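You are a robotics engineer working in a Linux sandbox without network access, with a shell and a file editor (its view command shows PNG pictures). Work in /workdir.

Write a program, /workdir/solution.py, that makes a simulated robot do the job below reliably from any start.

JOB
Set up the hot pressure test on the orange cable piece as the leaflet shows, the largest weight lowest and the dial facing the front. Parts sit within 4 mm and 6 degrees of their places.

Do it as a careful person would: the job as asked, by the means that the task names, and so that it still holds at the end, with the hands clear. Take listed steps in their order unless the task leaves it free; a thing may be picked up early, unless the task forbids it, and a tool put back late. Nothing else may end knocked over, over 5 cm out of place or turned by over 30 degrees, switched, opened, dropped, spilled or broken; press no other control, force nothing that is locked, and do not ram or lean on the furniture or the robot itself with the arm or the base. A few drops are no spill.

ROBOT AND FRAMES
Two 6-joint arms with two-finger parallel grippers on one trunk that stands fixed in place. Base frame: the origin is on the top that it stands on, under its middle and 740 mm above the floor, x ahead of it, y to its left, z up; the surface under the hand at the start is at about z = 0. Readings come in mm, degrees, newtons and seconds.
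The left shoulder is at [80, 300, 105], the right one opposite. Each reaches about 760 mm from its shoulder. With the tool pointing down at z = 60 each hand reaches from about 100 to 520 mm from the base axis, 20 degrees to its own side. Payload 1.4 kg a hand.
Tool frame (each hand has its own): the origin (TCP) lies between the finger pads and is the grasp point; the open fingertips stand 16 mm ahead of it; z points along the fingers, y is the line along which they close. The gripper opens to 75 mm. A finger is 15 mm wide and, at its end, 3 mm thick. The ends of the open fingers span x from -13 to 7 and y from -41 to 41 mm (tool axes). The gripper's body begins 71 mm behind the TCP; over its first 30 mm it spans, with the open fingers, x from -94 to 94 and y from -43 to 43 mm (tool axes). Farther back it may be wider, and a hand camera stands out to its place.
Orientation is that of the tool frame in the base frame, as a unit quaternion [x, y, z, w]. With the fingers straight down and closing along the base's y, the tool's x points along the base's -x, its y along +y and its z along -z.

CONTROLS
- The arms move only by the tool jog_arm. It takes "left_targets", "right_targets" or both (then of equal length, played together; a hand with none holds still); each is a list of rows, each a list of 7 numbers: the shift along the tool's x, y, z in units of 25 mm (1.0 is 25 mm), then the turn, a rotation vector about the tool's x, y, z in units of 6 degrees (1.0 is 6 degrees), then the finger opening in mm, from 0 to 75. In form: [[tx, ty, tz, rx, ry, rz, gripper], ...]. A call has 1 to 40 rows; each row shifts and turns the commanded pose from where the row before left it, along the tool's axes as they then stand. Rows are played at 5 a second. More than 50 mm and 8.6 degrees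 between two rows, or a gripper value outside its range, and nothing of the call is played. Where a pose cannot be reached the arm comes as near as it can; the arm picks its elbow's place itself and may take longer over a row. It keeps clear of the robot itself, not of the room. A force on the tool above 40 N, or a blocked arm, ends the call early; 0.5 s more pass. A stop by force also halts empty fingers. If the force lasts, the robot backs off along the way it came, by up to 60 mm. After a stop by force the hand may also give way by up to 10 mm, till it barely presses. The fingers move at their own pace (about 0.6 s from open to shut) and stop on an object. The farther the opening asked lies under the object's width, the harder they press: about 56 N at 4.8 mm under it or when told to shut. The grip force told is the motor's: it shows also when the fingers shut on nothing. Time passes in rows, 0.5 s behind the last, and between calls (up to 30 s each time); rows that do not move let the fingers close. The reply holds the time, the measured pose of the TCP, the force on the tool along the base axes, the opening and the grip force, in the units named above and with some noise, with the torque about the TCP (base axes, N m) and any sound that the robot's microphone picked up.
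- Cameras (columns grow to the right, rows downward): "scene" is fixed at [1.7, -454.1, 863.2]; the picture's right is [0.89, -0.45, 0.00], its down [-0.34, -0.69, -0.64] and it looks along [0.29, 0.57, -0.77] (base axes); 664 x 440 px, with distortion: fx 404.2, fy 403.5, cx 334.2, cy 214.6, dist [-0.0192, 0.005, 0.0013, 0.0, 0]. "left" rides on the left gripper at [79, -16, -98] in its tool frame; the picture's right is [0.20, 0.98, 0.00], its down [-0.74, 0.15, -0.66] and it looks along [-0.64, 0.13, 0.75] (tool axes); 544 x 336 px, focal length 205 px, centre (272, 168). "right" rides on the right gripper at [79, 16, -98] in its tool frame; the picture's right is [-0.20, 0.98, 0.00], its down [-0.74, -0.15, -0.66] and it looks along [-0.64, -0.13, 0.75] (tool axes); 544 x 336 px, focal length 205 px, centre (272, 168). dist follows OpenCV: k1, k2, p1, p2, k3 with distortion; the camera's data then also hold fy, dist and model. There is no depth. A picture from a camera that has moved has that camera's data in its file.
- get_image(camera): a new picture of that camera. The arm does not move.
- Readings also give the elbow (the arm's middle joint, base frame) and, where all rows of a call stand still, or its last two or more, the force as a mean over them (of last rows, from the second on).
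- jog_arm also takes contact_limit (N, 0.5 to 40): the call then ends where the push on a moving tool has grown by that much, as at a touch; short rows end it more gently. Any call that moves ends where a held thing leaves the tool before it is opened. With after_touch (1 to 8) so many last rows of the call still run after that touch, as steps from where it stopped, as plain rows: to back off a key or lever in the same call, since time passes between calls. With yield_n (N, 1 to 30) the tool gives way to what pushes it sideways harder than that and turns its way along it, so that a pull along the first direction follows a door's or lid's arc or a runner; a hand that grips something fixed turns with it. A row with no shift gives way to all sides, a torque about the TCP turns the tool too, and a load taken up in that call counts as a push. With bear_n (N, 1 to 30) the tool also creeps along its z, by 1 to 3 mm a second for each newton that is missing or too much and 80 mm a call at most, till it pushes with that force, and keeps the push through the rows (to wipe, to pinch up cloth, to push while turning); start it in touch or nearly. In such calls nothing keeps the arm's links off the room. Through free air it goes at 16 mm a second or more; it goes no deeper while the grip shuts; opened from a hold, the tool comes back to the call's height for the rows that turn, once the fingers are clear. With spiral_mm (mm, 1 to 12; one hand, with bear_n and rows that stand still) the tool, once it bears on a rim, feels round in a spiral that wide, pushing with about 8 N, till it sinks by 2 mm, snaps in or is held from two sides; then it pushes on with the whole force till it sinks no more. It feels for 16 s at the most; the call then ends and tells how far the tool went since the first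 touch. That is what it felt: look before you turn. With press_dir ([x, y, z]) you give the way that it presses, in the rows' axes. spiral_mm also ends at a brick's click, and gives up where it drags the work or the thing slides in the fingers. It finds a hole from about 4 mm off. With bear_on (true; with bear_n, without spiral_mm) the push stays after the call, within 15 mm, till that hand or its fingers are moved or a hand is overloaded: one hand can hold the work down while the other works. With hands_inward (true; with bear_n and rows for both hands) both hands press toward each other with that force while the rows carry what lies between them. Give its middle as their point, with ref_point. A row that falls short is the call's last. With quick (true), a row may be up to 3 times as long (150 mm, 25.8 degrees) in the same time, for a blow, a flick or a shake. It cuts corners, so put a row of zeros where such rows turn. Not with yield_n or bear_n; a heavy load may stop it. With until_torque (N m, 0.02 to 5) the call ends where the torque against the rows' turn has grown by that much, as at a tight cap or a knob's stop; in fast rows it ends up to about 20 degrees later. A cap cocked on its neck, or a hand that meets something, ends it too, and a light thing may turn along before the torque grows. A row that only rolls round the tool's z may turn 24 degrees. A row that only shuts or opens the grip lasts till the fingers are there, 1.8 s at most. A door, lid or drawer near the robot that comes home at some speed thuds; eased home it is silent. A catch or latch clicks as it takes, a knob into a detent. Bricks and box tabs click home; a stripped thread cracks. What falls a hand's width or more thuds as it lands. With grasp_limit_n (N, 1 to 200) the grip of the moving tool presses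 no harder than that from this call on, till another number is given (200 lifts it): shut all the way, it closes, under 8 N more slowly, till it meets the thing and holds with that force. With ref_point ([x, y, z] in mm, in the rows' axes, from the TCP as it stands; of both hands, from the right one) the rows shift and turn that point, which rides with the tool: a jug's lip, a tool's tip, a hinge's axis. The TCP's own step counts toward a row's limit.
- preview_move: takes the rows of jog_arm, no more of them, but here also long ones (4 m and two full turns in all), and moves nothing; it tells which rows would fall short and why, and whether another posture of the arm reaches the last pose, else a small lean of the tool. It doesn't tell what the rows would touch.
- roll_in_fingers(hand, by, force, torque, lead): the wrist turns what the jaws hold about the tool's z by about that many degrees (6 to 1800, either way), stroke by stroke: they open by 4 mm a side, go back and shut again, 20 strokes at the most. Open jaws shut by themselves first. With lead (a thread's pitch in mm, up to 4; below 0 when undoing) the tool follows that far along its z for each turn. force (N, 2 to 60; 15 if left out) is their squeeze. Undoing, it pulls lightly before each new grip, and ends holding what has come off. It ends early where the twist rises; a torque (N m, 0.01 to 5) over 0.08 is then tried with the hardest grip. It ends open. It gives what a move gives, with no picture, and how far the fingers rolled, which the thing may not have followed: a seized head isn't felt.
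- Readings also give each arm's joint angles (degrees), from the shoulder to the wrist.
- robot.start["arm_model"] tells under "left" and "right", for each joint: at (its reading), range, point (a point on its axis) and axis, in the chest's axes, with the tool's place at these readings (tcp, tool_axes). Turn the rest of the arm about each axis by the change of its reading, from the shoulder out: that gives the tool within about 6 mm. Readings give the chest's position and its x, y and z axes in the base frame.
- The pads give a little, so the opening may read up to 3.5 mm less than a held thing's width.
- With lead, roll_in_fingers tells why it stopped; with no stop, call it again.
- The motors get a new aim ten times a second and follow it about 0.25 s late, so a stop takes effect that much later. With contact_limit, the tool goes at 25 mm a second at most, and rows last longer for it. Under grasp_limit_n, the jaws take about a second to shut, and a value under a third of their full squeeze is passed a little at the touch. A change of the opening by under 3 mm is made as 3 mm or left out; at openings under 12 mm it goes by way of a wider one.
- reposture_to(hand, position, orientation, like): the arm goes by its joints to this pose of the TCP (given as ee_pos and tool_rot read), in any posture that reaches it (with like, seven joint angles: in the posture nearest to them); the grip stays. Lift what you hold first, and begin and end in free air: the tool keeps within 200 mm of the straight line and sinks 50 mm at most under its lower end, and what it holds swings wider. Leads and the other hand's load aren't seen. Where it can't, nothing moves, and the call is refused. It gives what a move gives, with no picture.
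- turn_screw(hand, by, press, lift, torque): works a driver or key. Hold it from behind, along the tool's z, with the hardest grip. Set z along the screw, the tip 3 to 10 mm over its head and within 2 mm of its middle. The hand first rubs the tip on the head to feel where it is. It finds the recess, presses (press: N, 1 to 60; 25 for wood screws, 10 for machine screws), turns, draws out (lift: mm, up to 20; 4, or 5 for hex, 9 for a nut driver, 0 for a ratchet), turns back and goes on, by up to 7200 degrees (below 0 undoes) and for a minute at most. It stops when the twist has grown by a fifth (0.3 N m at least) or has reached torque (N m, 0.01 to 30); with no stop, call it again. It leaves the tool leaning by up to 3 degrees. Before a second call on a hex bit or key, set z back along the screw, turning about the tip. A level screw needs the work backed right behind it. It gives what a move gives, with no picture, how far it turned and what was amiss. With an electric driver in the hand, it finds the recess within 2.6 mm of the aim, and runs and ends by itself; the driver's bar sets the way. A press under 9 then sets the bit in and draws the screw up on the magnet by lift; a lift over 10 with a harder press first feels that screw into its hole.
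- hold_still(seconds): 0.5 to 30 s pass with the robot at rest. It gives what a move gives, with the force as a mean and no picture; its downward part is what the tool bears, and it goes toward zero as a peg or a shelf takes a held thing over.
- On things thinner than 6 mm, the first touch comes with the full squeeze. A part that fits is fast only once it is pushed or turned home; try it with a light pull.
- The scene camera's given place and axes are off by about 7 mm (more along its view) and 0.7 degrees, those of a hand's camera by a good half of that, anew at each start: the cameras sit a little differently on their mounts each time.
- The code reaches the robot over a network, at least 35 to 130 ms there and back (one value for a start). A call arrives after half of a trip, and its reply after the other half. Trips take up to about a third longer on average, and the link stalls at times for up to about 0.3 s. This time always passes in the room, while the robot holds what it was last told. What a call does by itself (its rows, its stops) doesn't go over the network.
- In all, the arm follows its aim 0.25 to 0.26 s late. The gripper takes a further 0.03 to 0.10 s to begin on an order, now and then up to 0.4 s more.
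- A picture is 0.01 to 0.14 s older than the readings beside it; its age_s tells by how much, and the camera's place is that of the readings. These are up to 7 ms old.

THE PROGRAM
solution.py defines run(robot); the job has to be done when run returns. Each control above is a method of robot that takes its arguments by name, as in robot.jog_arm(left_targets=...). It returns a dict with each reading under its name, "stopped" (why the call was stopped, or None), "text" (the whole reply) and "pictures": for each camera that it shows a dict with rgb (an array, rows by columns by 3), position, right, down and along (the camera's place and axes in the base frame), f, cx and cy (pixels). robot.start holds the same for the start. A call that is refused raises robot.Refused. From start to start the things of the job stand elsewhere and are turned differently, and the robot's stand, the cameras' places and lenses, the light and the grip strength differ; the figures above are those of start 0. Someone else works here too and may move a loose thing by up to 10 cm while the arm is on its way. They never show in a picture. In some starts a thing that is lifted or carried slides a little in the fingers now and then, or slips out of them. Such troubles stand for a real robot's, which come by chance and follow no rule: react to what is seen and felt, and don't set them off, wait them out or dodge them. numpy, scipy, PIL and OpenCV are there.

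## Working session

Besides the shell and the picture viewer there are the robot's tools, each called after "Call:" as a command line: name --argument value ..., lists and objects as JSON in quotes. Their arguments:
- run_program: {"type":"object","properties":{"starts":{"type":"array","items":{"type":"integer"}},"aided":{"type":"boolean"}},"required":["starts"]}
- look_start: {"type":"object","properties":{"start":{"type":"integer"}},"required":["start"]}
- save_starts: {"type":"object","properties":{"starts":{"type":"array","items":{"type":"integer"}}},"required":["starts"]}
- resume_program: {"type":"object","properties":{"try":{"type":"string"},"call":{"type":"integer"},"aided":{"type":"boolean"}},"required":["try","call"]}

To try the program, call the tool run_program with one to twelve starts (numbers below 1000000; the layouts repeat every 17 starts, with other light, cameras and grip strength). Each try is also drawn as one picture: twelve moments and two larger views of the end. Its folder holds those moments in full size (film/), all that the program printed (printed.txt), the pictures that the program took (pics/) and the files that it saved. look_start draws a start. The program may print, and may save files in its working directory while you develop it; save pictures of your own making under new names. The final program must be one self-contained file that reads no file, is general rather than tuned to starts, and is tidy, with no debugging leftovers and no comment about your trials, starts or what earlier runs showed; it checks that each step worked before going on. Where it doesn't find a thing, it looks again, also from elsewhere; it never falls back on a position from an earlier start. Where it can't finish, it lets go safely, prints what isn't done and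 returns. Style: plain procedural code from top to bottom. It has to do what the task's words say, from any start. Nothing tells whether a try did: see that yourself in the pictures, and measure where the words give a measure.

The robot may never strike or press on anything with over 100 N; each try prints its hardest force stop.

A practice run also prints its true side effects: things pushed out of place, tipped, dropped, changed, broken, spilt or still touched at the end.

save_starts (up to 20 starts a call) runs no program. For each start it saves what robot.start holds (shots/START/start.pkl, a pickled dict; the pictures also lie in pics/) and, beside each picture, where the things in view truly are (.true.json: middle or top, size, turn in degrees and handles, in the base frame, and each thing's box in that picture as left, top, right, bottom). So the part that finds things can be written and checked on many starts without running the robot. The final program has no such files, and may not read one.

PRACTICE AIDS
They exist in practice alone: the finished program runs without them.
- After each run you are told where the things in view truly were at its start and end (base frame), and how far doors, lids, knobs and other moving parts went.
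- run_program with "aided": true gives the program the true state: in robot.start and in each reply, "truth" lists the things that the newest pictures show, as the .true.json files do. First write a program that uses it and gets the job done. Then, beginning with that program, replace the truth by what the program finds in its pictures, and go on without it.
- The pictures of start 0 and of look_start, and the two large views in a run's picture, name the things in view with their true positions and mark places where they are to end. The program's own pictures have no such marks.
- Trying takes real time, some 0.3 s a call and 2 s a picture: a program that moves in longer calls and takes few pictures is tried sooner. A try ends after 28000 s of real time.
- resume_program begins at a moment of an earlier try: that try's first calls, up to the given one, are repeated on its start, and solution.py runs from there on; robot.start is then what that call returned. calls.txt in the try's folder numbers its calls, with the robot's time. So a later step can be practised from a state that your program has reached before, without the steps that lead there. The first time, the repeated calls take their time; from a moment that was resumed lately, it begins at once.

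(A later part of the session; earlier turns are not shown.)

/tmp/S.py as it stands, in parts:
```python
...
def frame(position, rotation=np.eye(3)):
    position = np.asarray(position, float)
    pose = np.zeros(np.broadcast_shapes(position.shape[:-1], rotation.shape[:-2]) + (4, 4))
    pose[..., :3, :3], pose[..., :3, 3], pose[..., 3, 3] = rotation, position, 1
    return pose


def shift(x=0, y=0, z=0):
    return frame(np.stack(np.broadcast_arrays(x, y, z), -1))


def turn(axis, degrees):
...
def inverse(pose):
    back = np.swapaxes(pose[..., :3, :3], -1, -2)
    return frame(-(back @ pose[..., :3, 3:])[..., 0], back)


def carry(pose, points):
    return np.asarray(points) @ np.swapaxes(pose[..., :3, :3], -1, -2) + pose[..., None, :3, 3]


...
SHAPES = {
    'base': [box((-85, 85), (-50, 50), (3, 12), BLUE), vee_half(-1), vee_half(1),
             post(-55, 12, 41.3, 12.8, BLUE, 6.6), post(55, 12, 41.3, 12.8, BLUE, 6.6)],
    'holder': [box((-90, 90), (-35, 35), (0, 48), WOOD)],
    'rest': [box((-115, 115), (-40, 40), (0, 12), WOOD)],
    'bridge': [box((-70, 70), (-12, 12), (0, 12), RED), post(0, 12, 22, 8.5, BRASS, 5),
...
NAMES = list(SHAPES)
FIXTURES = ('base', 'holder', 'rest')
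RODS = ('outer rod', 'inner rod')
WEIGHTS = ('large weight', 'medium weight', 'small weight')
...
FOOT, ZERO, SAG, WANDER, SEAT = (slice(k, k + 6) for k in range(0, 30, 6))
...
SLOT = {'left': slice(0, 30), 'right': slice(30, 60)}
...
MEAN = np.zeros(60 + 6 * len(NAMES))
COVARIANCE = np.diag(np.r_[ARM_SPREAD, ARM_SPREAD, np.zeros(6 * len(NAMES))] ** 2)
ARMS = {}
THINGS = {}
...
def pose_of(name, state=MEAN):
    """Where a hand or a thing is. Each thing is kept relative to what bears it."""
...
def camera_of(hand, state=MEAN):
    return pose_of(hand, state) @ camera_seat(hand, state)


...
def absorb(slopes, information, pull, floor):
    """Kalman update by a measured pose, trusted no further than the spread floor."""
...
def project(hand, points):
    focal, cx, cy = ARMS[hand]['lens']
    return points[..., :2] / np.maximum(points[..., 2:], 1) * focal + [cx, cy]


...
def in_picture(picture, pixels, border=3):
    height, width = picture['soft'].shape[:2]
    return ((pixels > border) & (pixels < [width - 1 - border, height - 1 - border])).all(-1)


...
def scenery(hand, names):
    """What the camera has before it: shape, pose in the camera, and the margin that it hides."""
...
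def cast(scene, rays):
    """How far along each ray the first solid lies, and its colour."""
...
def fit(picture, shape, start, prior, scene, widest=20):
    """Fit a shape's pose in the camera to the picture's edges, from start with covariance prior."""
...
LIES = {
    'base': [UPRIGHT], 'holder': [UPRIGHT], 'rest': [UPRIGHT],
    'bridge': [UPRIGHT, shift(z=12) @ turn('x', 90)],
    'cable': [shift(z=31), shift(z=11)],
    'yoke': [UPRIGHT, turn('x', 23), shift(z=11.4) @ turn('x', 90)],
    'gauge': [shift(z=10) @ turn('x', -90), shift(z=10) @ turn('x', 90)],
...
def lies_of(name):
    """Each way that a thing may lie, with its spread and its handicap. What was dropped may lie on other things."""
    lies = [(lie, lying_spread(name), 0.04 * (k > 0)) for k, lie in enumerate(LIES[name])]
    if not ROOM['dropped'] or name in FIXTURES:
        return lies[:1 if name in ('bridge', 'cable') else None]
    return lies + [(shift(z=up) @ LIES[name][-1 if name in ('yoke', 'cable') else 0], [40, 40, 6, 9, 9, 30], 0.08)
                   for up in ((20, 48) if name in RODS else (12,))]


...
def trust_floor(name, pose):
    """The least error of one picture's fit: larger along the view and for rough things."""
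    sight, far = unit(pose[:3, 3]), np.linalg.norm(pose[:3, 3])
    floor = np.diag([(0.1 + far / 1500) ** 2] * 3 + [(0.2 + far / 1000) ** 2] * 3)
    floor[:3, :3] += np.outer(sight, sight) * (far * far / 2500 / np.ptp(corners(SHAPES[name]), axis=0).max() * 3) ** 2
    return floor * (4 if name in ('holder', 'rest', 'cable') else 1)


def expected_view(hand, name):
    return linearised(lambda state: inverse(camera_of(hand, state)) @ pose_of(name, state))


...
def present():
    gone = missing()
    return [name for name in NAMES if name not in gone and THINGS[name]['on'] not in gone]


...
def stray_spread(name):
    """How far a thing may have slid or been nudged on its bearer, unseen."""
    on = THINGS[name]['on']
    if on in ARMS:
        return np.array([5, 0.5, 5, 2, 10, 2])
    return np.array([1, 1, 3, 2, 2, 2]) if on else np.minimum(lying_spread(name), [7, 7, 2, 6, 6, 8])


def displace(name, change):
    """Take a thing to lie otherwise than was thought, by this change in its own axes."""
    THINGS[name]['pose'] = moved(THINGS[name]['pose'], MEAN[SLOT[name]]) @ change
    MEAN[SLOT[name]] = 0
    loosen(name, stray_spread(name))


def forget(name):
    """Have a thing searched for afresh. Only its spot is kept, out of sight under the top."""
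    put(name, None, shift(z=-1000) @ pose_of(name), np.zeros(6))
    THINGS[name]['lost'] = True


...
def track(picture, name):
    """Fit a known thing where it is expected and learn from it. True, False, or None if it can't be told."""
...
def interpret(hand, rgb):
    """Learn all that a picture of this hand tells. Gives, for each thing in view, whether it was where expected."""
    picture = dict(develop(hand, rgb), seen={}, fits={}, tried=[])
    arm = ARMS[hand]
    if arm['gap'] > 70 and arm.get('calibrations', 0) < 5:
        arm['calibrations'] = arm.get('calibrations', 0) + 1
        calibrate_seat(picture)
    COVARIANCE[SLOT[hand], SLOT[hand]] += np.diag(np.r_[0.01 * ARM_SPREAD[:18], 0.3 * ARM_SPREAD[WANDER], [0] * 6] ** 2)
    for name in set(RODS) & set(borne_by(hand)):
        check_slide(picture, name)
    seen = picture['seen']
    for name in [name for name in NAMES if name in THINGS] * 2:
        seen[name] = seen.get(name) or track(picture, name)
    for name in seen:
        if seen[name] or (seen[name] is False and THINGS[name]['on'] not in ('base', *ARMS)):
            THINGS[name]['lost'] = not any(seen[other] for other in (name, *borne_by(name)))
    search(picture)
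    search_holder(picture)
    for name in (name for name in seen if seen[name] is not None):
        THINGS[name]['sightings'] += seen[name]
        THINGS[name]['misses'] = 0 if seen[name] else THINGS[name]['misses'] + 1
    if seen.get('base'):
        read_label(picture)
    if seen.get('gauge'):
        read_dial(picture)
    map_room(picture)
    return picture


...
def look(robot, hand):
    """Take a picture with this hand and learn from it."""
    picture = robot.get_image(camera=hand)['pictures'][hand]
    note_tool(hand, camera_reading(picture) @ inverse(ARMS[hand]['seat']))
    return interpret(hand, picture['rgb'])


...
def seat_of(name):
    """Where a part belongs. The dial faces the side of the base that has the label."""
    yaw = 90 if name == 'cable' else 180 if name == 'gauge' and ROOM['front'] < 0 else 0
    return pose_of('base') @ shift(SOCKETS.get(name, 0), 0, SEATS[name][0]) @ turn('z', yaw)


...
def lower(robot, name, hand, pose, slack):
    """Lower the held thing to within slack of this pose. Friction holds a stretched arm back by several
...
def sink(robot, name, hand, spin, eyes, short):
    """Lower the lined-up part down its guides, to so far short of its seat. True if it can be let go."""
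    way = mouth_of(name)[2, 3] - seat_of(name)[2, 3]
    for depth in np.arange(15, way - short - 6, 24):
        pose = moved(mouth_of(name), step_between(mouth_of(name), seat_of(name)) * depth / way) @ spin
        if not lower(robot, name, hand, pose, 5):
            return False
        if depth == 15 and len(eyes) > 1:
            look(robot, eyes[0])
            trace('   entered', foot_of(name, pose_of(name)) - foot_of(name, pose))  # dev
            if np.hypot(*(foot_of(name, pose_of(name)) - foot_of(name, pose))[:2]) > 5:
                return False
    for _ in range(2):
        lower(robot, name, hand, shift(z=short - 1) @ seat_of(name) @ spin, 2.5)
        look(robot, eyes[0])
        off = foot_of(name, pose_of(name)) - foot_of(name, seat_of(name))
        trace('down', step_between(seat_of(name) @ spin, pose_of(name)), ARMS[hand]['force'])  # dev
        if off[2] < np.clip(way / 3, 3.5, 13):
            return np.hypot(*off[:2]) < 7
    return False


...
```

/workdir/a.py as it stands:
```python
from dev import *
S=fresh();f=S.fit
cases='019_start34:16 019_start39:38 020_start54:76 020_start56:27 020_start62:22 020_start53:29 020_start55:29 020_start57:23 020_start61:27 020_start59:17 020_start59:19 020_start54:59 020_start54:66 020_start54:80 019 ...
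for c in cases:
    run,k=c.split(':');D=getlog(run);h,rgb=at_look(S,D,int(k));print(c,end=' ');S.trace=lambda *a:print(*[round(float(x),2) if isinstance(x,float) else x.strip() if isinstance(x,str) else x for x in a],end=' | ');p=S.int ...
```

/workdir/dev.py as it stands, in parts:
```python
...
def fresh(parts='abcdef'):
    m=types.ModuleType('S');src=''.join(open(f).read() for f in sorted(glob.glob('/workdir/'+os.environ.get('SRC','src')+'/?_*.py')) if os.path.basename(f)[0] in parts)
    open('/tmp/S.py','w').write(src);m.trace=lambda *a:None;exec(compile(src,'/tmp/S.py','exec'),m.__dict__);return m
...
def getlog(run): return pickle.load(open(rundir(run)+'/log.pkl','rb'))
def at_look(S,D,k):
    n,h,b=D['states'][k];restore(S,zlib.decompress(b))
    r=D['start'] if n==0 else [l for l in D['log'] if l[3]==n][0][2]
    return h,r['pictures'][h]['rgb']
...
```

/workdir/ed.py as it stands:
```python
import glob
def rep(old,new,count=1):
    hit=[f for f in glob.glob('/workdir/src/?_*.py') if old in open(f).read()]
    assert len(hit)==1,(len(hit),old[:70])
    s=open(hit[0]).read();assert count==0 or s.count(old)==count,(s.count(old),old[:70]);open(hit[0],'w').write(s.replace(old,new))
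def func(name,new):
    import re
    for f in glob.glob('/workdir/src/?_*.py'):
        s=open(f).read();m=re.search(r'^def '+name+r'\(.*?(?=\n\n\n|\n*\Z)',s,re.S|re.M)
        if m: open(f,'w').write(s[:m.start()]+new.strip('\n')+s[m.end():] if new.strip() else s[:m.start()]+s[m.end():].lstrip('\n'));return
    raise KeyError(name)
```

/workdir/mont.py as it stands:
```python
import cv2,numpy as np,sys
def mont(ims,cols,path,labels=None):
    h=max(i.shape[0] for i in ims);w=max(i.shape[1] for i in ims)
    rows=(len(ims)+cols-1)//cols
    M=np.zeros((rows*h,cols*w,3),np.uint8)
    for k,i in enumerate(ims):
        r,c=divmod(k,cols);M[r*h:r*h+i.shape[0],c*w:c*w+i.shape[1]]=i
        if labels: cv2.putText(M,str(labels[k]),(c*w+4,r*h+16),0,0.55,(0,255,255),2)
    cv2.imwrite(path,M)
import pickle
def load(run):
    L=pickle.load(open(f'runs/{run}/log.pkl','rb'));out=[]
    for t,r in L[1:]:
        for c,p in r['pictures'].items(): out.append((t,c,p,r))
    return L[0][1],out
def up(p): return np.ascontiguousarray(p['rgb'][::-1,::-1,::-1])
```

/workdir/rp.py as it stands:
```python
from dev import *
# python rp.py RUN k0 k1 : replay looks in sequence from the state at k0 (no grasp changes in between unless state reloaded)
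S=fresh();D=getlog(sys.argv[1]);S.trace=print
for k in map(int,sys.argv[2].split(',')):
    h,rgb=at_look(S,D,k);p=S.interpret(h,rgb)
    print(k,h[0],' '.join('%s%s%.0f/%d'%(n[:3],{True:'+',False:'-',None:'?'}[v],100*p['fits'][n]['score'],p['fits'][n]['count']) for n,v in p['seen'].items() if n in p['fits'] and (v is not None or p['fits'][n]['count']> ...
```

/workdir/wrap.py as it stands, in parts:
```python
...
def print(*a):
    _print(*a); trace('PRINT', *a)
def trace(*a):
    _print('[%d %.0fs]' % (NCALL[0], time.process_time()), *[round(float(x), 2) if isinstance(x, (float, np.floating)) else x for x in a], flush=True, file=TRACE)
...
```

View /workdir/v/a.png

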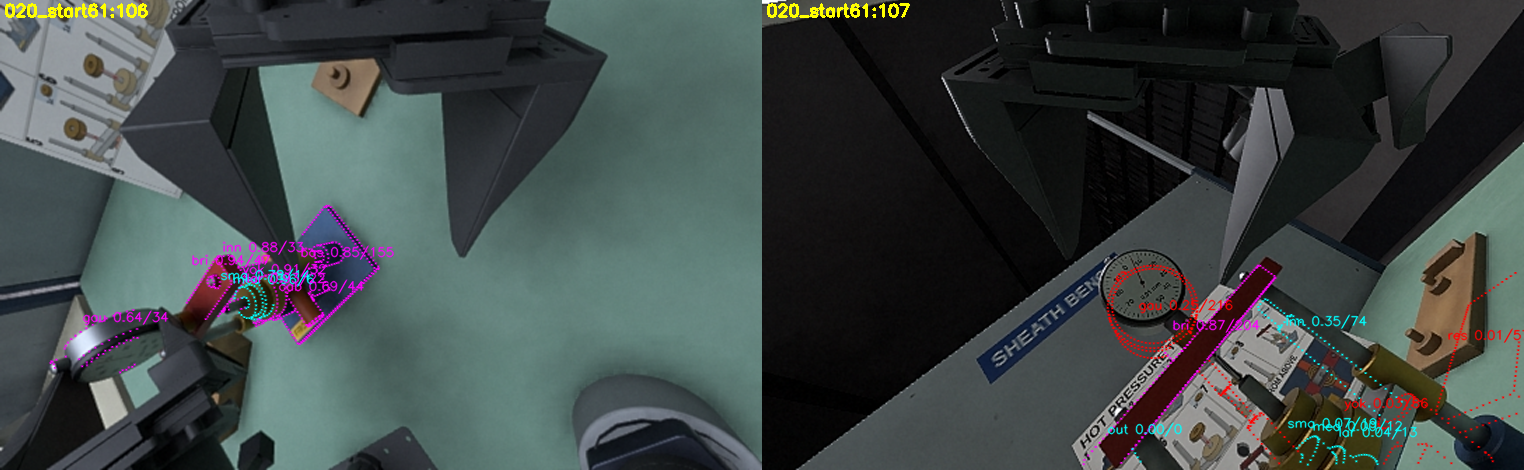

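```bash
cd /workdir; export OMP_NUM_THREADS=1; cat > e.py <<'E'
from ed import *
func('track','''def track(picture, name, strict=False):
    """Fit a known thing where it is expected and learn from it. True, False, or None if it can't be told.

    Unless strict, a fair fit will do, and the thing may also have strayed a little."""
    hand = picture['hand']
    start, slopes = expected_view(hand, name)
    far = np.linalg.norm(start[:3, 3])
    # Seen from low down, the base's edge can't be told from its shadow.
    if far > 620 or (name == 'base' and camera_of(hand)[2, 3] < 0.4 * far):
        return None
    scene = scenery(hand, [other for other in present() if other != name])
    prior = slopes @ COVARIANCE @ slopes.T + trust_floor(name, start)
    vague = np.trace(prior[:3, :3]) > (far / 25) ** 2
    good = 0.76 if strict else 0.65 if vague else 0.46 if name in ('gauge', *RODS) else 0.56
    result = fit(picture, SHAPES[name], start, prior, scene)
    own = slopes[:, SLOT[name]]
    wide = prior + own * stray_spread(name) ** 2 @ own.T
    better = max(good + 0.08, result['score'] + (0.03 if name in RODS else 0.12))
    bar = max(1.1 * result['evidence'], 3) + (4 if name in RODS or result['score'] < good else 9)
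    change = None
    for option, handicap in [] if strict else strays(picture, name, result):
        second = fit(picture, SHAPES[name], start @ option, wide, scene)
        if second['score'] > better and second['misfit'] < 20 and second['evidence'] - handicap > bar:
            first = result['evidence'] if change is None else first  # dev
            result, change, bar = second, option, second['evidence'] - handicap
    if change is not None:
        trace('      strayed', name, change[:3, 3], result['evidence'], first, result['score'])  # dev
        displace(name, change)
        start, slopes = expected_view(hand, name)
    picture['fits'][name] = result
    if result['count'] < (45 if vague else 15):
        return None
    if result['score'] < good or result['misfit'] > 40:
        return False if result['count'] > 25 and result['score'] < good - 0.15 else None
    absorb(slopes, result['information'], result['pull'], trust_floor(name, start))
    return True


def track_all(picture):
    """Track the things that fit clearly, and then the others. If all are off, it is the arm that is off."""
    hand, seen = picture['hand'], picture['seen']
    landmarks = [name for name in present() if name not in RODS and THINGS[name]['on'] not in ARMS]
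    for doubt in (1, 0):
        for name in landmarks:
            seen[name] = track(picture, name, True)
        scores = [result['score'] for result in picture['fits'].values() if result['count'] > 25]
        if not doubt or any(seen.values()) or len(scores) < 2 or np.mean(scores) > 0.45:
            break
        trace('      arm doubted', hand, np.round(scores, 2))  # dev
        index = np.arange(len(MEAN))[SLOT[hand]][WANDER]
        COVARIANCE[index, index] += np.square([4, 4, 4, 2, 2, 2])
    for name in [name for name in NAMES if name in THINGS] * 2:
        seen[name] = seen.get(name) or track(picture, name)''')
rep("""    seen = picture['seen']
    for name in [name for name in NAMES if name in THINGS] * 2:
        seen[name] = seen.get(name) or track(picture, name)
    for name in seen:""","""    track_all(picture)
    seen = picture['seen']
    for name in seen:""")
func('strays','''def rod_strays(picture, name):
    """A rod's flanks fit wherever it lies along them, so slides, and most of all unlikely ones, have a handicap."""
    hand, on = picture['hand'], THINGS[name]['on']
    options = [(shift(z=z), 0 if z == 0 else 12 if z > 0 and on else 3) for z in (0, -36, -18, 18, 36)]
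    if on in FIXTURES:
        return [(shift(z=z), 2 * z) for z in (0, 6, 12)]
    if on is None:
        options += [(change @ shift(z=153) @ turn('x', 180), 8) for change, _ in options]
        view = inverse(camera_of(hand)) @ pose_of(name)
        ends = carry(view @ np.array([change for change, _ in options]), [[0, 0, -4], [0, 0, 157]])
        shown = in_picture(picture, project(hand, ends)).all(1)
        shown &= (cast(scenery(hand, []), ends.reshape(-1, 3))[0] > 1).reshape(-1, 2).all(1)
        options = [option for k, option in enumerate(options) if k == 0 or shown[k]]
    return options


def strays(picture, name, result):
    """Other ways in which a thing may lie, as changes in its own axes, each with a handicap."""
    on, pose, changes = THINGS[name]['on'], pose_of(name), []
    if result['count'] <= 25:
        return []
    if name in RODS:
        return rod_strays(picture, name) if result['score'] < 0.75 or on not in FIXTURES else []
    if result['score'] > 0.75:
        pass
    elif name == 'gauge' and on == 'base':
        changes += [*turn('z', np.arange(-75, 91, 15))]
    elif on:
        changes += [*frame(np.outer([0, -9, 9, 18] if on in ARMS else [0, -6, -12], -pose[2, :3]))]
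    elif name == 'gauge':
        changes += [*shift(z=21) @ turn('y', np.arange(0, 360, 24)) @ shift(z=-21)]
    else:
        changes += [*shift(np.array([0] if name in WEIGHTS else [0, -36, -18, 18, 36]))]
    if name == 'yoke' and on is None and pose[2, 2] < 0.5:
        changes += [shift(z=37) @ turn('x', 180)]
    if on == picture['hand'] and result['score'] < 0.6:
        in_hand, angles = inverse(pose_of(on)) @ pose, np.array([-24, -16, -8, 8, 16, 24])
        changes += [*inverse(in_hand) @ turn('y', 2 * angles) @ in_hand, *turn('z', angles)]
    return [(change, 0) for change in changes]''')
rep("""        lower(robot, name, hand, shift(z=short - 1) @ seat_of(name) @ spin, 2.5)
        look(robot, eyes[0])
""","""        lower(robot, name, hand, shift(z=short - 1) @ seat_of(name) @ spin, 2.5)
        for eye in eyes:
            look(robot, eye)
""")
# gauge on its rim, weights on their edges
rep("""    return lies + [(shift(z=up) @ LIES[name][-1 if name in ('yoke', 'cable') else 0], [40, 40, 6, 9, 9, 30], 0.08)
                   for up in ((20, 48) if name in RODS else (12,))]""","""    odd = [shift(z=up) @ LIES[name][-1 if name in ('yoke', 'cable') else 0] for up in ((20, 48) if name in RODS else (12,))]
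    if name == 'gauge':
        odd.append(shift(z=19.6) @ turn('y', 71))
    if name in WEIGHTS:
        odd.append(shift(z=SHAPES[name][0]['radius']) @ turn('x', 90))
    return lies + [(lie, [40, 40, 6, 9, 9, 30], 0.08) for lie in odd]""")
rep('''What was dropped may lie on other things."""''','''

    What was dropped may also lie on other things or stand on its rim."""''')
rep("""its handicap. 
""","""its handicap.
""")
E
python e.py; python a.py;  python rp.py 020_start59 16 | cut -c1-200; cat > b.py <<'E'
from dev import *
S=fresh();S.trace=lambda *a:None
for run,name,ks in (('020_start57','gauge',range(95,103)),('020_start55','medium weight',range(70,80))):
  D=getlog(run)
  for k in ks:
    h,rgb=at_look(S,D,k)
    if S.THINGS[name]['on']: continue
    S.forget(name);t=time.time();p=S.interpret(h,rgb);T=S.pose_of(name)
    if name in S.present(): print(k,T[:3,3],T[:3,2],round(p['fits'][name].get('merit',0),2),round(time.time()-t,1))
    elif p['tried']: print(k,'no',[('%.2f %.2f %d'%(r['merit'],r['score'],r['count'])) for r in p['tried'] if r['score']>.6])
E
python b.py
```

```text
019_start34:16 
019_start39:38 strayed inner rod [0. 0. 0.] 25.13 -1.5 0.98 | 
020_start54:76 
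020_start56:27 
020_start62:22 
020_start53:29 
020_start55:29 strayed outer rod [0. 0. 0.] 27.77 -16.53 0.83 | 
020_start57:23 
020_start61:27 strayed inner rod [0. 0. 0.] 22.52 -10.5 0.91 | 
020_start59:17 
020_start59:19 
020_start54:59 strayed base [-18.   0.   0.] 28.25 -1.08 0.71 | 
020_start54:66 
020_start54:80 
019_start36:44 
020_start58:122 strayed gauge [-0.07 -0.02 -9.  ] 31.62 14.45 0.79 | 
020_start61:107 arm doubted left [0.01 0.02 0.05 0.24] | 
020_start54:73 strayed yoke [-18.   0.   0.] 9.95 1.07 0.72 | 
020_start51:59 strayed medium weight [ 1.39 -5.21  0.16] 7.34 2.72 0.73 | 
16 r hol+99/45 res+98/37 bri+85/105 yok+76/97 med+99/68 out+54/36 inn+85/148
95 [186.58  21.12  16.46] [-0.79  0.48  0.37] 0.84 1.1
96 no ['0.14 0.62 102', '0.25 0.64 27', '-1.14 0.73 12']
97 [186.8   21.61  18.27] [-0.81  0.45  0.37] 0.64 0.7
98 no []
99 [186.79  22.29  17.71] [-0.81  0.45  0.36] 0.67 1.3
100 no []
102 no []
71 [337.07  68.43  18.39] [ 0.69 -0.72  0.02] 0.84 1.2
72 [340.91  65.07  17.88] [-0.43  0.34  0.84] 0.85 0.6
73 [335.89  70.91  17.69] [ 0.68 -0.74  0.02] 0.86 0.7
74 [341.76  62.78  11.61] [-0.01  0.03  1.  ] 0.81 0.7
75 [333.94  74.48  18.87] [ 0.69 -0.72 -0.02] 0.85 0.9
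76 [333.28  73.53  20.77] [ 0.69 -0.72 -0.03] 0.86 1.0
77 [339.55  62.23  17.26] [-0.69  0.72 -0.01] 0.79 1.5
78 no []
79 [340.98  67.71  19.06] [-0.72  0.7   0.03] 0.84 1.0
```

```bash
cd /workdir; ls; wc -l src/*; cat build.sh; cat src/a_geom.py
```

```text
__pycache__
a.py
b.py
build.sh
bundle.py
c0.pkl
c1.pkl
calls.py
cmd.py
cmds.py
crop.py
dev.py
dims.py
drops.py
e.py
e1.py
e2.py
ed.py
eng.py
er.py
fing.pkl
fing.py
fl.py
fr.py
hv.py
lib0.py
lib1.py
models.py
mont.py
notes.py
off.py
pics
pv.py
pv2.py
pv3.py
q.py
reg.py
reg.sh
regs.py
resume.py
rp.py
runs
see.py
shots
sim.py
slips.py
solution.py
src
src_015
src_016
src_017
src_019
src_020
start0
sv.py
t1.py
t10.py
t11.py
t12.py
t13.py
t14.py
t15.py
t16.py
t17.py
t18.py
t19.py
t2.py
t20.py
t3.py
t4.py
t5.py
t6.py
t7.py
t8.py
t9.py
t9.sh
tr.sh
tt.sh
v
v1.py
wrap.py
x1.py
   384 src/a_geom.py
   712 src/b_see.py
   320 src/c_move.py
   629 src/d_job.py
  2045 total
cd /workdir; cat src/?_*.py wrap.py $1 > solution.py; python -m py_compile solution.py
"""Set up the hot pressure test rig: rods, cable, yoke, three weights, bridge and dial gauge.

The wrist cameras fit the outlines of the parts. One Kalman filter holds the places of all things
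together with the errors of both arms and cameras. Units are mm and degrees; poses are 4 x 4 matrices,
and most functions also take stacks of them.
"""
from functools import cache

import cv2
import numpy as np
from scipy.ndimage import distance_transform_edt
from scipy.spatial import ConvexHull
from scipy.spatial.transform import Rotation


# ---------------------------------------------------------------- poses

def unit(v):
    return v / (np.linalg.norm(v, axis=-1, keepdims=True) + 1e-12)


def frame(position, rotation=np.eye(3)):
    position = np.asarray(position, float)
    pose = np.zeros(np.broadcast_shapes(position.shape[:-1], rotation.shape[:-2]) + (4, 4))
    pose[..., :3, :3], pose[..., :3, 3], pose[..., 3, 3] = rotation, position, 1
    return pose


def shift(x=0, y=0, z=0):
    return frame(np.stack(np.broadcast_arrays(x, y, z), -1))


def turn(axis, degrees):
    angle = np.radians(degrees)
    i, j = {'x': (1, 2), 'y': (2, 0), 'z': (0, 1)}[axis]
    pose = np.tile(np.eye(4), np.shape(angle) + (1, 1))
    pose[..., i, i] = pose[..., j, j] = np.cos(angle)
    pose[..., j, i], pose[..., i, j] = np.sin(angle), -np.sin(angle)
    return pose


def inverse(pose):
    back = np.swapaxes(pose[..., :3, :3], -1, -2)
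    return frame(-(back @ pose[..., :3, 3:])[..., 0], back)


def carry(pose, points):
    return np.asarray(points) @ np.swapaxes(pose[..., :3, :3], -1, -2) + pose[..., None, :3, 3]


def moved(pose, step):
    """The pose shifted by step[:3] and turned by step[3:] about its own origin, in its parent's axes."""
    step = np.asarray(step, float)
    spin = Rotation.from_rotvec(np.radians(step[..., 3:]).reshape(-1, 3)).as_matrix()
    return frame(pose[..., :3, 3] + step[..., :3], spin.reshape(step.shape[:-1] + (3, 3)) @ pose[..., :3, :3])


def step_between(start, end):
    spin = end[..., :3, :3] @ np.swapaxes(start[..., :3, :3], -1, -2)
    angles = np.degrees(Rotation.from_matrix(spin.reshape(-1, 3, 3)).as_rotvec())
    return np.concatenate([end[..., :3, 3] - start[..., :3, 3], angles.reshape(spin.shape[:-1])], -1)


def nudge(step):
    return moved(np.eye(4), step)


def straight(start, end, pace=12, spin=4):
    """Poses on the straight way from start (left out) to end."""
    step = step_between(start, end)
    count = int(max(np.linalg.norm(step[:3]) / pace, np.linalg.norm(step[3:]) / spin)) + 1
    return moved(start, np.outer(np.arange(1, count + 1) / count, step))


# ---------------------------------------------------------------- shapes

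TABLE, BLUE, RED, ORANGE, BRASS, WOOD, STEEL, PALE, DARK, MIRROR, ROBOT = range(11)
BOX_EDGES = [(0, 1), (2, 3), (4, 5), (6, 7), (0, 2), (1, 3), (4, 6), (5, 7), (0, 4), (1, 5), (2, 6), (3, 7)]


def hull(corners, colour, edges=()):
    corners = np.array(corners, float)
    return dict(planes=np.unique(ConvexHull(corners).equations.round(6), axis=0), corners=corners, colour=colour,
                lines=[corners[list(edge)] for edge in edges])


def box(xs, ys, zs, colour):
    return hull([[x, y, z] for x in xs for y in ys for z in zs], colour, BOX_EDGES)


def cylinder(start, end, radius, colour, bore=0, rims=(0, 1)):
    start, end = np.array(start, float), np.array(end, float)
    w = unit(end - start)
    u = unit(np.cross(w, [0.36, 0.48, 0.8]))
    axes = np.array([u, np.cross(w, u), w])
    angles = np.arange(12) * np.pi / 6
    ring = radius * np.c_[np.cos(angles), np.sin(angles)] @ axes[:2]
    return dict(start=start, length=np.linalg.norm(end - start), axes=axes, radius=radius, bore=bore, rims=rims,
                colour=colour, corners=np.vstack([start + ring, end + ring]))


def post(x, low, high, radius, colour, bore=0, rims=(0, 1)):
    return cylinder([x, 0, low], [x, 0, high], radius, colour, bore, rims)


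def vee_half(side):
    section = ((0, 12), (16, 12), (16, 43), (13, 43), (0, 30))
    edges = [(2, 3), (4, 5), (6, 7), (2, 4), (3, 5), (6, 8), (7, 9)]
    return hull([[side * x, y, z] for x, z in section for y in (-28, 28)], STEEL, edges)


ROD = [post(0, 0, 137, 6, STEEL), post(0, 137, 153, 4, STEEL, rims=(1,))]
SHAPES = {
    'base': [box((-85, 85), (-50, 50), (3, 12), BLUE), vee_half(-1), vee_half(1),
             post(-55, 12, 41.3, 12.8, BLUE, 6.6), post(55, 12, 41.3, 12.8, BLUE, 6.6)],
    'holder': [box((-90, 90), (-35, 35), (0, 48), WOOD)],
    'rest': [box((-115, 115), (-40, 40), (0, 12), WOOD)],
    'bridge': [box((-70, 70), (-12, 12), (0, 12), RED), post(0, 12, 22, 8.5, BRASS, 5),
               post(-55, 11.9, 12.1, 5.2, MIRROR, rims=(1,)), post(55, 11.9, 12.1, 5.2, MIRROR, rims=(1,))],
    'cable': [cylinder([-50, 0, 0], [50, 0, 0], 11, ORANGE), cylinder([-50.1, 0, 0], [50.1, 0, 0], 9.5, STEEL)],
    'yoke': [post(-55, 4.3, 33.7, 10.9, BRASS, 7), post(55, 4.3, 33.7, 10.9, BRASS, 7),
             box((-45.6, 45.6), (-11.4, 11.4), (12, 24), STEEL), post(0, 24, 74.3, 4.9, STEEL),
             box((-14, 14), (-0.5, 0.5), (0, 12), DARK)],
    'large weight': [post(0, 0, 12, 26, BRASS, 5.8)],
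    'medium weight': [post(0, 0, 9.5, 21, BRASS, 5.8)],
    'small weight': [post(0, 0, 8, 16, BRASS, 5.8)],
    'gauge': [cylinder([0, -10, 21], [0, -5, 21], 26.5, DARK), cylinder([0, -10.1, 21], [0, -9, 21], 24, PALE),
              cylinder([0, -5, 21], [0, 9.9, 21], 25.4, MIRROR, rims=()),
              cylinder([0, 9.8, 21], [0, 10, 21], 25.5, PALE, rims=(1,)),
              post(0, -14, -4, 7, STEEL), post(0, -37, -14, 4, STEEL), post(0, -54, -37, 1.75, STEEL),
              post(0, 46, 54, 3.5, STEEL)],
    'outer rod': ROD,
    'inner rod': ROD,
}
NAMES = list(SHAPES)
FIXTURES = ('base', 'holder', 'rest')
RODS = ('outer rod', 'inner rod')
WEIGHTS = ('large weight', 'medium weight', 'small weight')

# One finger in sections along the tool's z: z, far x, near x and thickness.
FINGER = np.array([[16.5, -7, 6.5, 2.5], [-10.7, -20, 6.5, 7.2], [-47, -56, 6.5, 22.5], [-66, -94, 6.5, 26]])
HAND_BODY = [box((-90, 10), (-62, 62), (-96, -62), ROBOT), post(-44, -190, -96, 32, ROBOT)]
FRAMEWORK = [post(-20, 0, 900, 30, ROBOT), post(-20, 0, 100, 46, ROBOT), box((-75, 35), (-55, 55), (0, 6), ROBOT)] + [
    cylinder([60, y, 0], [60, y, top], radius, ROBOT) for y in (-300, 300) for radius, top in ((56, 45), (42, 150))]


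def hand_shape(gap):
    return HAND_BODY + [
        hull([[x, side * (gap / 2 + y), z] for z, far, near, thick in FINGER[k:k + 2]
              for x in (far, near) for y in (0, thick)], ROBOT) for side in (-1, 1) for k in range(3)]


def distance(solid, points):
    """Roughly how far the points lie outside the solid; below 0 inside."""
    if 'planes' in solid:
        return (points @ solid['planes'][:, :3].T + solid['planes'][:, 3]).max(-1)
    local = (points - solid['start']) @ solid['axes'].T
    return np.maximum(np.hypot(local[..., 0], local[..., 1]) - solid['radius'],
                      np.abs(local[..., 2] - solid['length'] / 2) - solid['length'] / 2)


def entry(solid, eye, rays, grow):
    """The t at which eye + t * ray enters the solid, or infinity."""
    with np.errstate(all='ignore'):
        if 'planes' in solid:
            planes = solid['planes']
            slope = rays @ planes[:, :3].T
            t = (grow - planes[:, :3] @ eye - planes[:, 3]) / slope
            near, far = np.where(slope < 0, t, -np.inf).max(1), np.where(slope >= 0, t, np.inf).min(1)
        else:
            e, d = solid['axes'] @ (eye - solid['start']), rays @ solid['axes'].T
            a, b = d[:, 0] ** 2 + d[:, 1] ** 2, d[:, :2] @ e[:2]
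            root = np.sqrt(b * b - a * (e[:2] @ e[:2] - (solid['radius'] + grow) ** 2))
            foot, top = (-grow - e[2]) / d[:, 2], (solid['length'] + grow - e[2]) / d[:, 2]
            near = np.maximum((-b - root) / a, np.minimum(foot, top))
            far = np.minimum((root - b) / a, np.maximum(foot, top))
        return np.where((near < far) & (near > 0), near, np.inf)


def outline(shape, eye, spacing):
    """Points on the edges, rims and flanks of a shape as seen from eye, their directions and their solids."""
    points, directions, ends = [], [], []
    for solid in shape:
        lines = list(solid.get('lines', ()))
        if solid.get('rims'):
            u, v, w = solid['axes']
            for radius in filter(None, (solid['radius'], solid['bore'])):
                angles = np.linspace(0, 2 * np.pi, max(int(6.3 * radius / spacing), 10), endpoint=False)[:, None]
                for rim in solid['rims']:
                    points.append(solid['start'] + rim * solid['length'] * w
                                  + radius * (np.cos(angles) * u + np.sin(angles) * v))
                    directions.append(np.cos(angles) * v - np.sin(angles) * u)
            x, y, _ = solid['axes'] @ (eye - solid['start'])
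            for side in (-1, 1):
                angle = np.arctan2(y, x) + side * np.arccos(min(solid['radius'] / (np.hypot(x, y) + 1e-9), 1))
                foot = solid['start'] + solid['radius'] * (np.cos(angle) * u + np.sin(angle) * v)
                lines.append((foot, foot + solid['length'] * w))
        for a, b in lines:
            count = int(np.linalg.norm(b - a) / spacing + 0.5)
            points.append(a + np.outer((np.arange(count) + 0.5) / max(count, 1), b - a))
            directions.append(np.tile(unit(b - a), (count, 1)))
        ends.append(sum(map(len, points)))
    return np.vstack(points), np.vstack(directions), np.searchsorted(ends, np.arange(ends[-1]), 'right')


def corners(shape):
    return np.vstack([solid['corners'] for solid in shape])


# ---------------------------------------------------------------- the arms

SIDE = {'left': 1, 'right': -1}
LOWEST = np.array([-148, -88, 2, -88, -88, -118.])
HIGHEST = np.array([148, 118, 175, 88, 88, 118.])
FLANGE = turn('y', 90) @ shift(44, 0, 166.3)
DOWN = turn('y', 180)


def arm_foot(hand):
    return shift(60, 300 * SIDE[hand])


def links(q):
    """Frames of shoulder, elbow, wrist, hand and tool over the arm's foot, for joint angles q."""
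    shoulder = turn('z', q[..., 0]) @ shift(20, 0, 105) @ turn('y', q[..., 1])
    elbow = shoulder @ shift(z=264) @ turn('y', q[..., 2] - 90)
    wrist = elbow @ shift(245, 0, 60) @ turn('y', q[..., 3])
    hand = wrist @ shift(74) @ turn('z', q[..., 4])
    return shoulder, elbow, wrist, hand, hand @ turn('x', q[..., 5]) @ FLANGE


def wrist_motor(frames):
    """The middle of the motor that stands out sideways from the wrist."""
    return frames[3][..., :3, :] @ [0, 0, 60, 1]


def joint_angles(tool):
    """Joint angles for a tool pose over the arm's foot; NaN where it is out of reach."""
    hand = tool @ inverse(FLANGE)
    x, y, z = np.moveaxis(hand[..., :3, 3], -1, 0)
    swing = np.degrees(np.arctan2(y, x))
    local = turn('z', -swing) @ hand
    yaw = np.degrees(np.arcsin(np.clip(local[..., 1, 0], -1, 1)))
    pitch = np.arctan2(-local[..., 2, 0], local[..., 0, 0])
    roll = np.degrees(np.arctan2(-local[..., 1, 2], local[..., 1, 1]))
    out, up = np.hypot(x, y) - 20 - 74 * np.cos(pitch), z - 105 + 74 * np.sin(pitch)
    upper, lower = 264, np.hypot(245, 60)
    with np.errstate(invalid='ignore'):
        bend = np.arccos((out ** 2 + up ** 2 - upper ** 2 - lower ** 2) / (2 * upper * lower))
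    lift = np.degrees(np.arctan2(out, up) - np.arctan2(lower * np.sin(bend), upper + lower * np.cos(bend)))
    elbow = np.degrees(bend + np.arctan2(60, 245))
    return np.stack([swing, lift, elbow, np.degrees(pitch) + 90 - lift - elbow, yaw, roll], -1)


def joint_room(q):
    return np.nan_to_num(np.minimum(q - LOWEST, HIGHEST - q).min(-1), nan=-99)


def gravity_torques(q):
    frames = links(q)
    at = [f[..., :3, 3] for f in frames]
    masses = [(1.3, (at[0] + at[1]) / 2), (1.0, (at[1] + at[2]) / 2), (0.45, (at[2] + at[3]) / 2),
              (1.1, 0.72 * at[3] + 0.28 * at[4])]
    torques = np.zeros(np.shape(q))
    for k, axis in enumerate((1, 1, 1, 2)):
        moment = sum(mass * (centre - at[k]) for mass, centre in masses[k:]) * 9.81e-3
        torques[..., k + 1] = moment[..., 0] * frames[k][..., 1, axis] - moment[..., 1] * frames[k][..., 0, axis]
    return torques


# ---------------------------------------------------------------- the filter

# Each arm's errors: foot, joint zeros, sag per N m, what wanders with the posture, and the camera's seat.
FOOT, ZERO, SAG, WANDER, SEAT = (slice(k, k + 6) for k in range(0, 30, 6))
ARM_SPREAD = np.array([7, 7, 4, .7, .7, .7] + [1.5] * 6 + [0, .15, .25, .5, .5, 0]
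                      + [.7, .7, .7, .17, .17, .17] + [3, 3, 5, .3, .3, .3])
SLOT = {'left': slice(0, 30), 'right': slice(30, 60)}
SLOT.update({name: slice(60 + 6 * k, 66 + 6 * k) for k, name in enumerate(NAMES)})
MEAN = np.zeros(60 + 6 * len(NAMES))
COVARIANCE = np.diag(np.r_[ARM_SPREAD, ARM_SPREAD, np.zeros(6 * len(NAMES))] ** 2)
ARMS = {}
THINGS = {}


def true_tool(hand, q, state=MEAN):
    errors = state[..., SLOT[hand]]
    bent = q + errors[..., ZERO] + errors[..., SAG] * gravity_torques(q)
    return arm_foot(hand) @ nudge(errors[..., FOOT]) @ links(bent)[-1] @ nudge(errors[..., WANDER])


def angles_for(hand, tool):
    """The joint readings at which the tool truly has this pose."""
    errors = MEAN[SLOT[hand]]
    q = joint_angles(inverse(arm_foot(hand) @ nudge(errors[FOOT])) @ tool @ inverse(nudge(errors[WANDER])))
    q = q - errors[ZERO]
    return q - errors[SAG] * gravity_torques(q - errors[SAG] * gravity_torques(q))


def pose_of(name, state=MEAN):
    """Where a hand or a thing is. Each thing is kept relative to what bears it."""
    if name is None:
        return np.eye(4)
    if name in ARMS:
        return true_tool(name, ARMS[name]['q'], state)
    thing = THINGS[name]
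    return pose_of(thing['on'], state) @ moved(thing['pose'], state[..., SLOT[name]])


def camera_seat(hand, state=MEAN):
    return ARMS[hand]['seat'] @ nudge(state[..., SLOT[hand]][..., SEAT])


def camera_of(hand, state=MEAN):
    return pose_of(hand, state) @ camera_seat(hand, state)


def put(name, on, pose, spread):
    """Start anew with a thing at this pose on its bearer, with this uncertainty."""
    THINGS.setdefault(name, {}).update(on=on, pose=pose, lost=False, sightings=0, misses=0)
    MEAN[SLOT[name]] = COVARIANCE[SLOT[name]] = COVARIANCE[:, SLOT[name]] = 0
    loosen(name, spread)


def loosen(name, spread):
    COVARIANCE[SLOT[name], SLOT[name]] += np.diag(np.square(spread, dtype=float))


def linearised(pose_function):
    """A pose as the filter expects it, and how it changes with each entry of the state."""
    poses = pose_function(MEAN + np.vstack([np.zeros(len(MEAN)), 0.01 * np.eye(len(MEAN))]))
    return poses[0], step_between(poses[0], poses[1:]).T / 0.01


def absorb(slopes, information, pull, floor):
    """Kalman update by a measured pose, trusted no further than the spread floor."""
    cap = np.linalg.inv(np.eye(6) + information @ floor)
    information, pull = cap @ information, cap @ pull
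    cross = COVARIANCE @ slopes.T
    gain = cross @ np.linalg.inv(np.eye(6) + information @ slopes @ cross)
    MEAN[:] += gain @ pull
    COVARIANCE[:] -= gain @ information @ cross.T
    COVARIANCE[:] = (COVARIANCE + COVARIANCE.T) / 2


def note_tool(hand, tool):
    """Note an arm's reading. What was learnt in one posture fades with the way gone since."""
    arm = ARMS[hand]
    q = joint_angles(inverse(arm_foot(hand)) @ tool)
    keep = np.exp(-np.linalg.norm(q - arm.get('q', q)) / 90)
    index = np.arange(len(MEAN))[SLOT[hand]][WANDER]
    MEAN[index] *= keep
    COVARIANCE[index] *= keep
    COVARIANCE[:, index] *= keep
    COVARIANCE[index, index] += (1 - keep ** 2) * ARM_SPREAD[WANDER] ** 2
    arm.update(q=q, reading=tool)


def take_readings(reply):
    for hand, arm in ARMS.items():
        note_tool(hand, frame(reply[hand + '_ee_pos'], Rotation.from_quat(reply[hand + '_tool_rot']).as_matrix()))
        arm.update(gap=reply[hand + '_finger_gap'], force=np.array(reply[hand + '_wrist_force']))


def camera_reading(picture):
    axes = np.array([picture['right'], picture['down'], picture['along']]).T
    return frame(picture['position'], Rotation.from_matrix(axes).as_matrix())


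def set_up(start):
    ARMS.update(left={}, right={})
    take_readings(start)
    for hand, arm in ARMS.items():
        picture = start['pictures'][hand]
        arm.update(seat=inverse(arm['reading']) @ camera_reading(picture), command=arm['reading'],
                   opening=75, lens=(picture['f'], picture['cx'] - 0.5, picture['cy'] - 0.5))


def arm_shape(hand):
    """The links of an arm as it stands, in the base frame."""
    frames = [arm_foot(hand) @ f for f in links(ARMS[hand]['q'])]
    shoulder, elbow, wrist, root, _ = (f[:3, 3] for f in frames)
    parts = [(shoulder, elbow, 50), (elbow, wrist, 50), (wrist, root, 42), (root, wrist_motor(frames), 34),
             (root, camera_of(hand)[:3, 3], 25)]
    return [cylinder(a - 25 * unit(b - a), b + 28 * unit(b - a), radius, ROBOT) for a, b, radius in parts]
```

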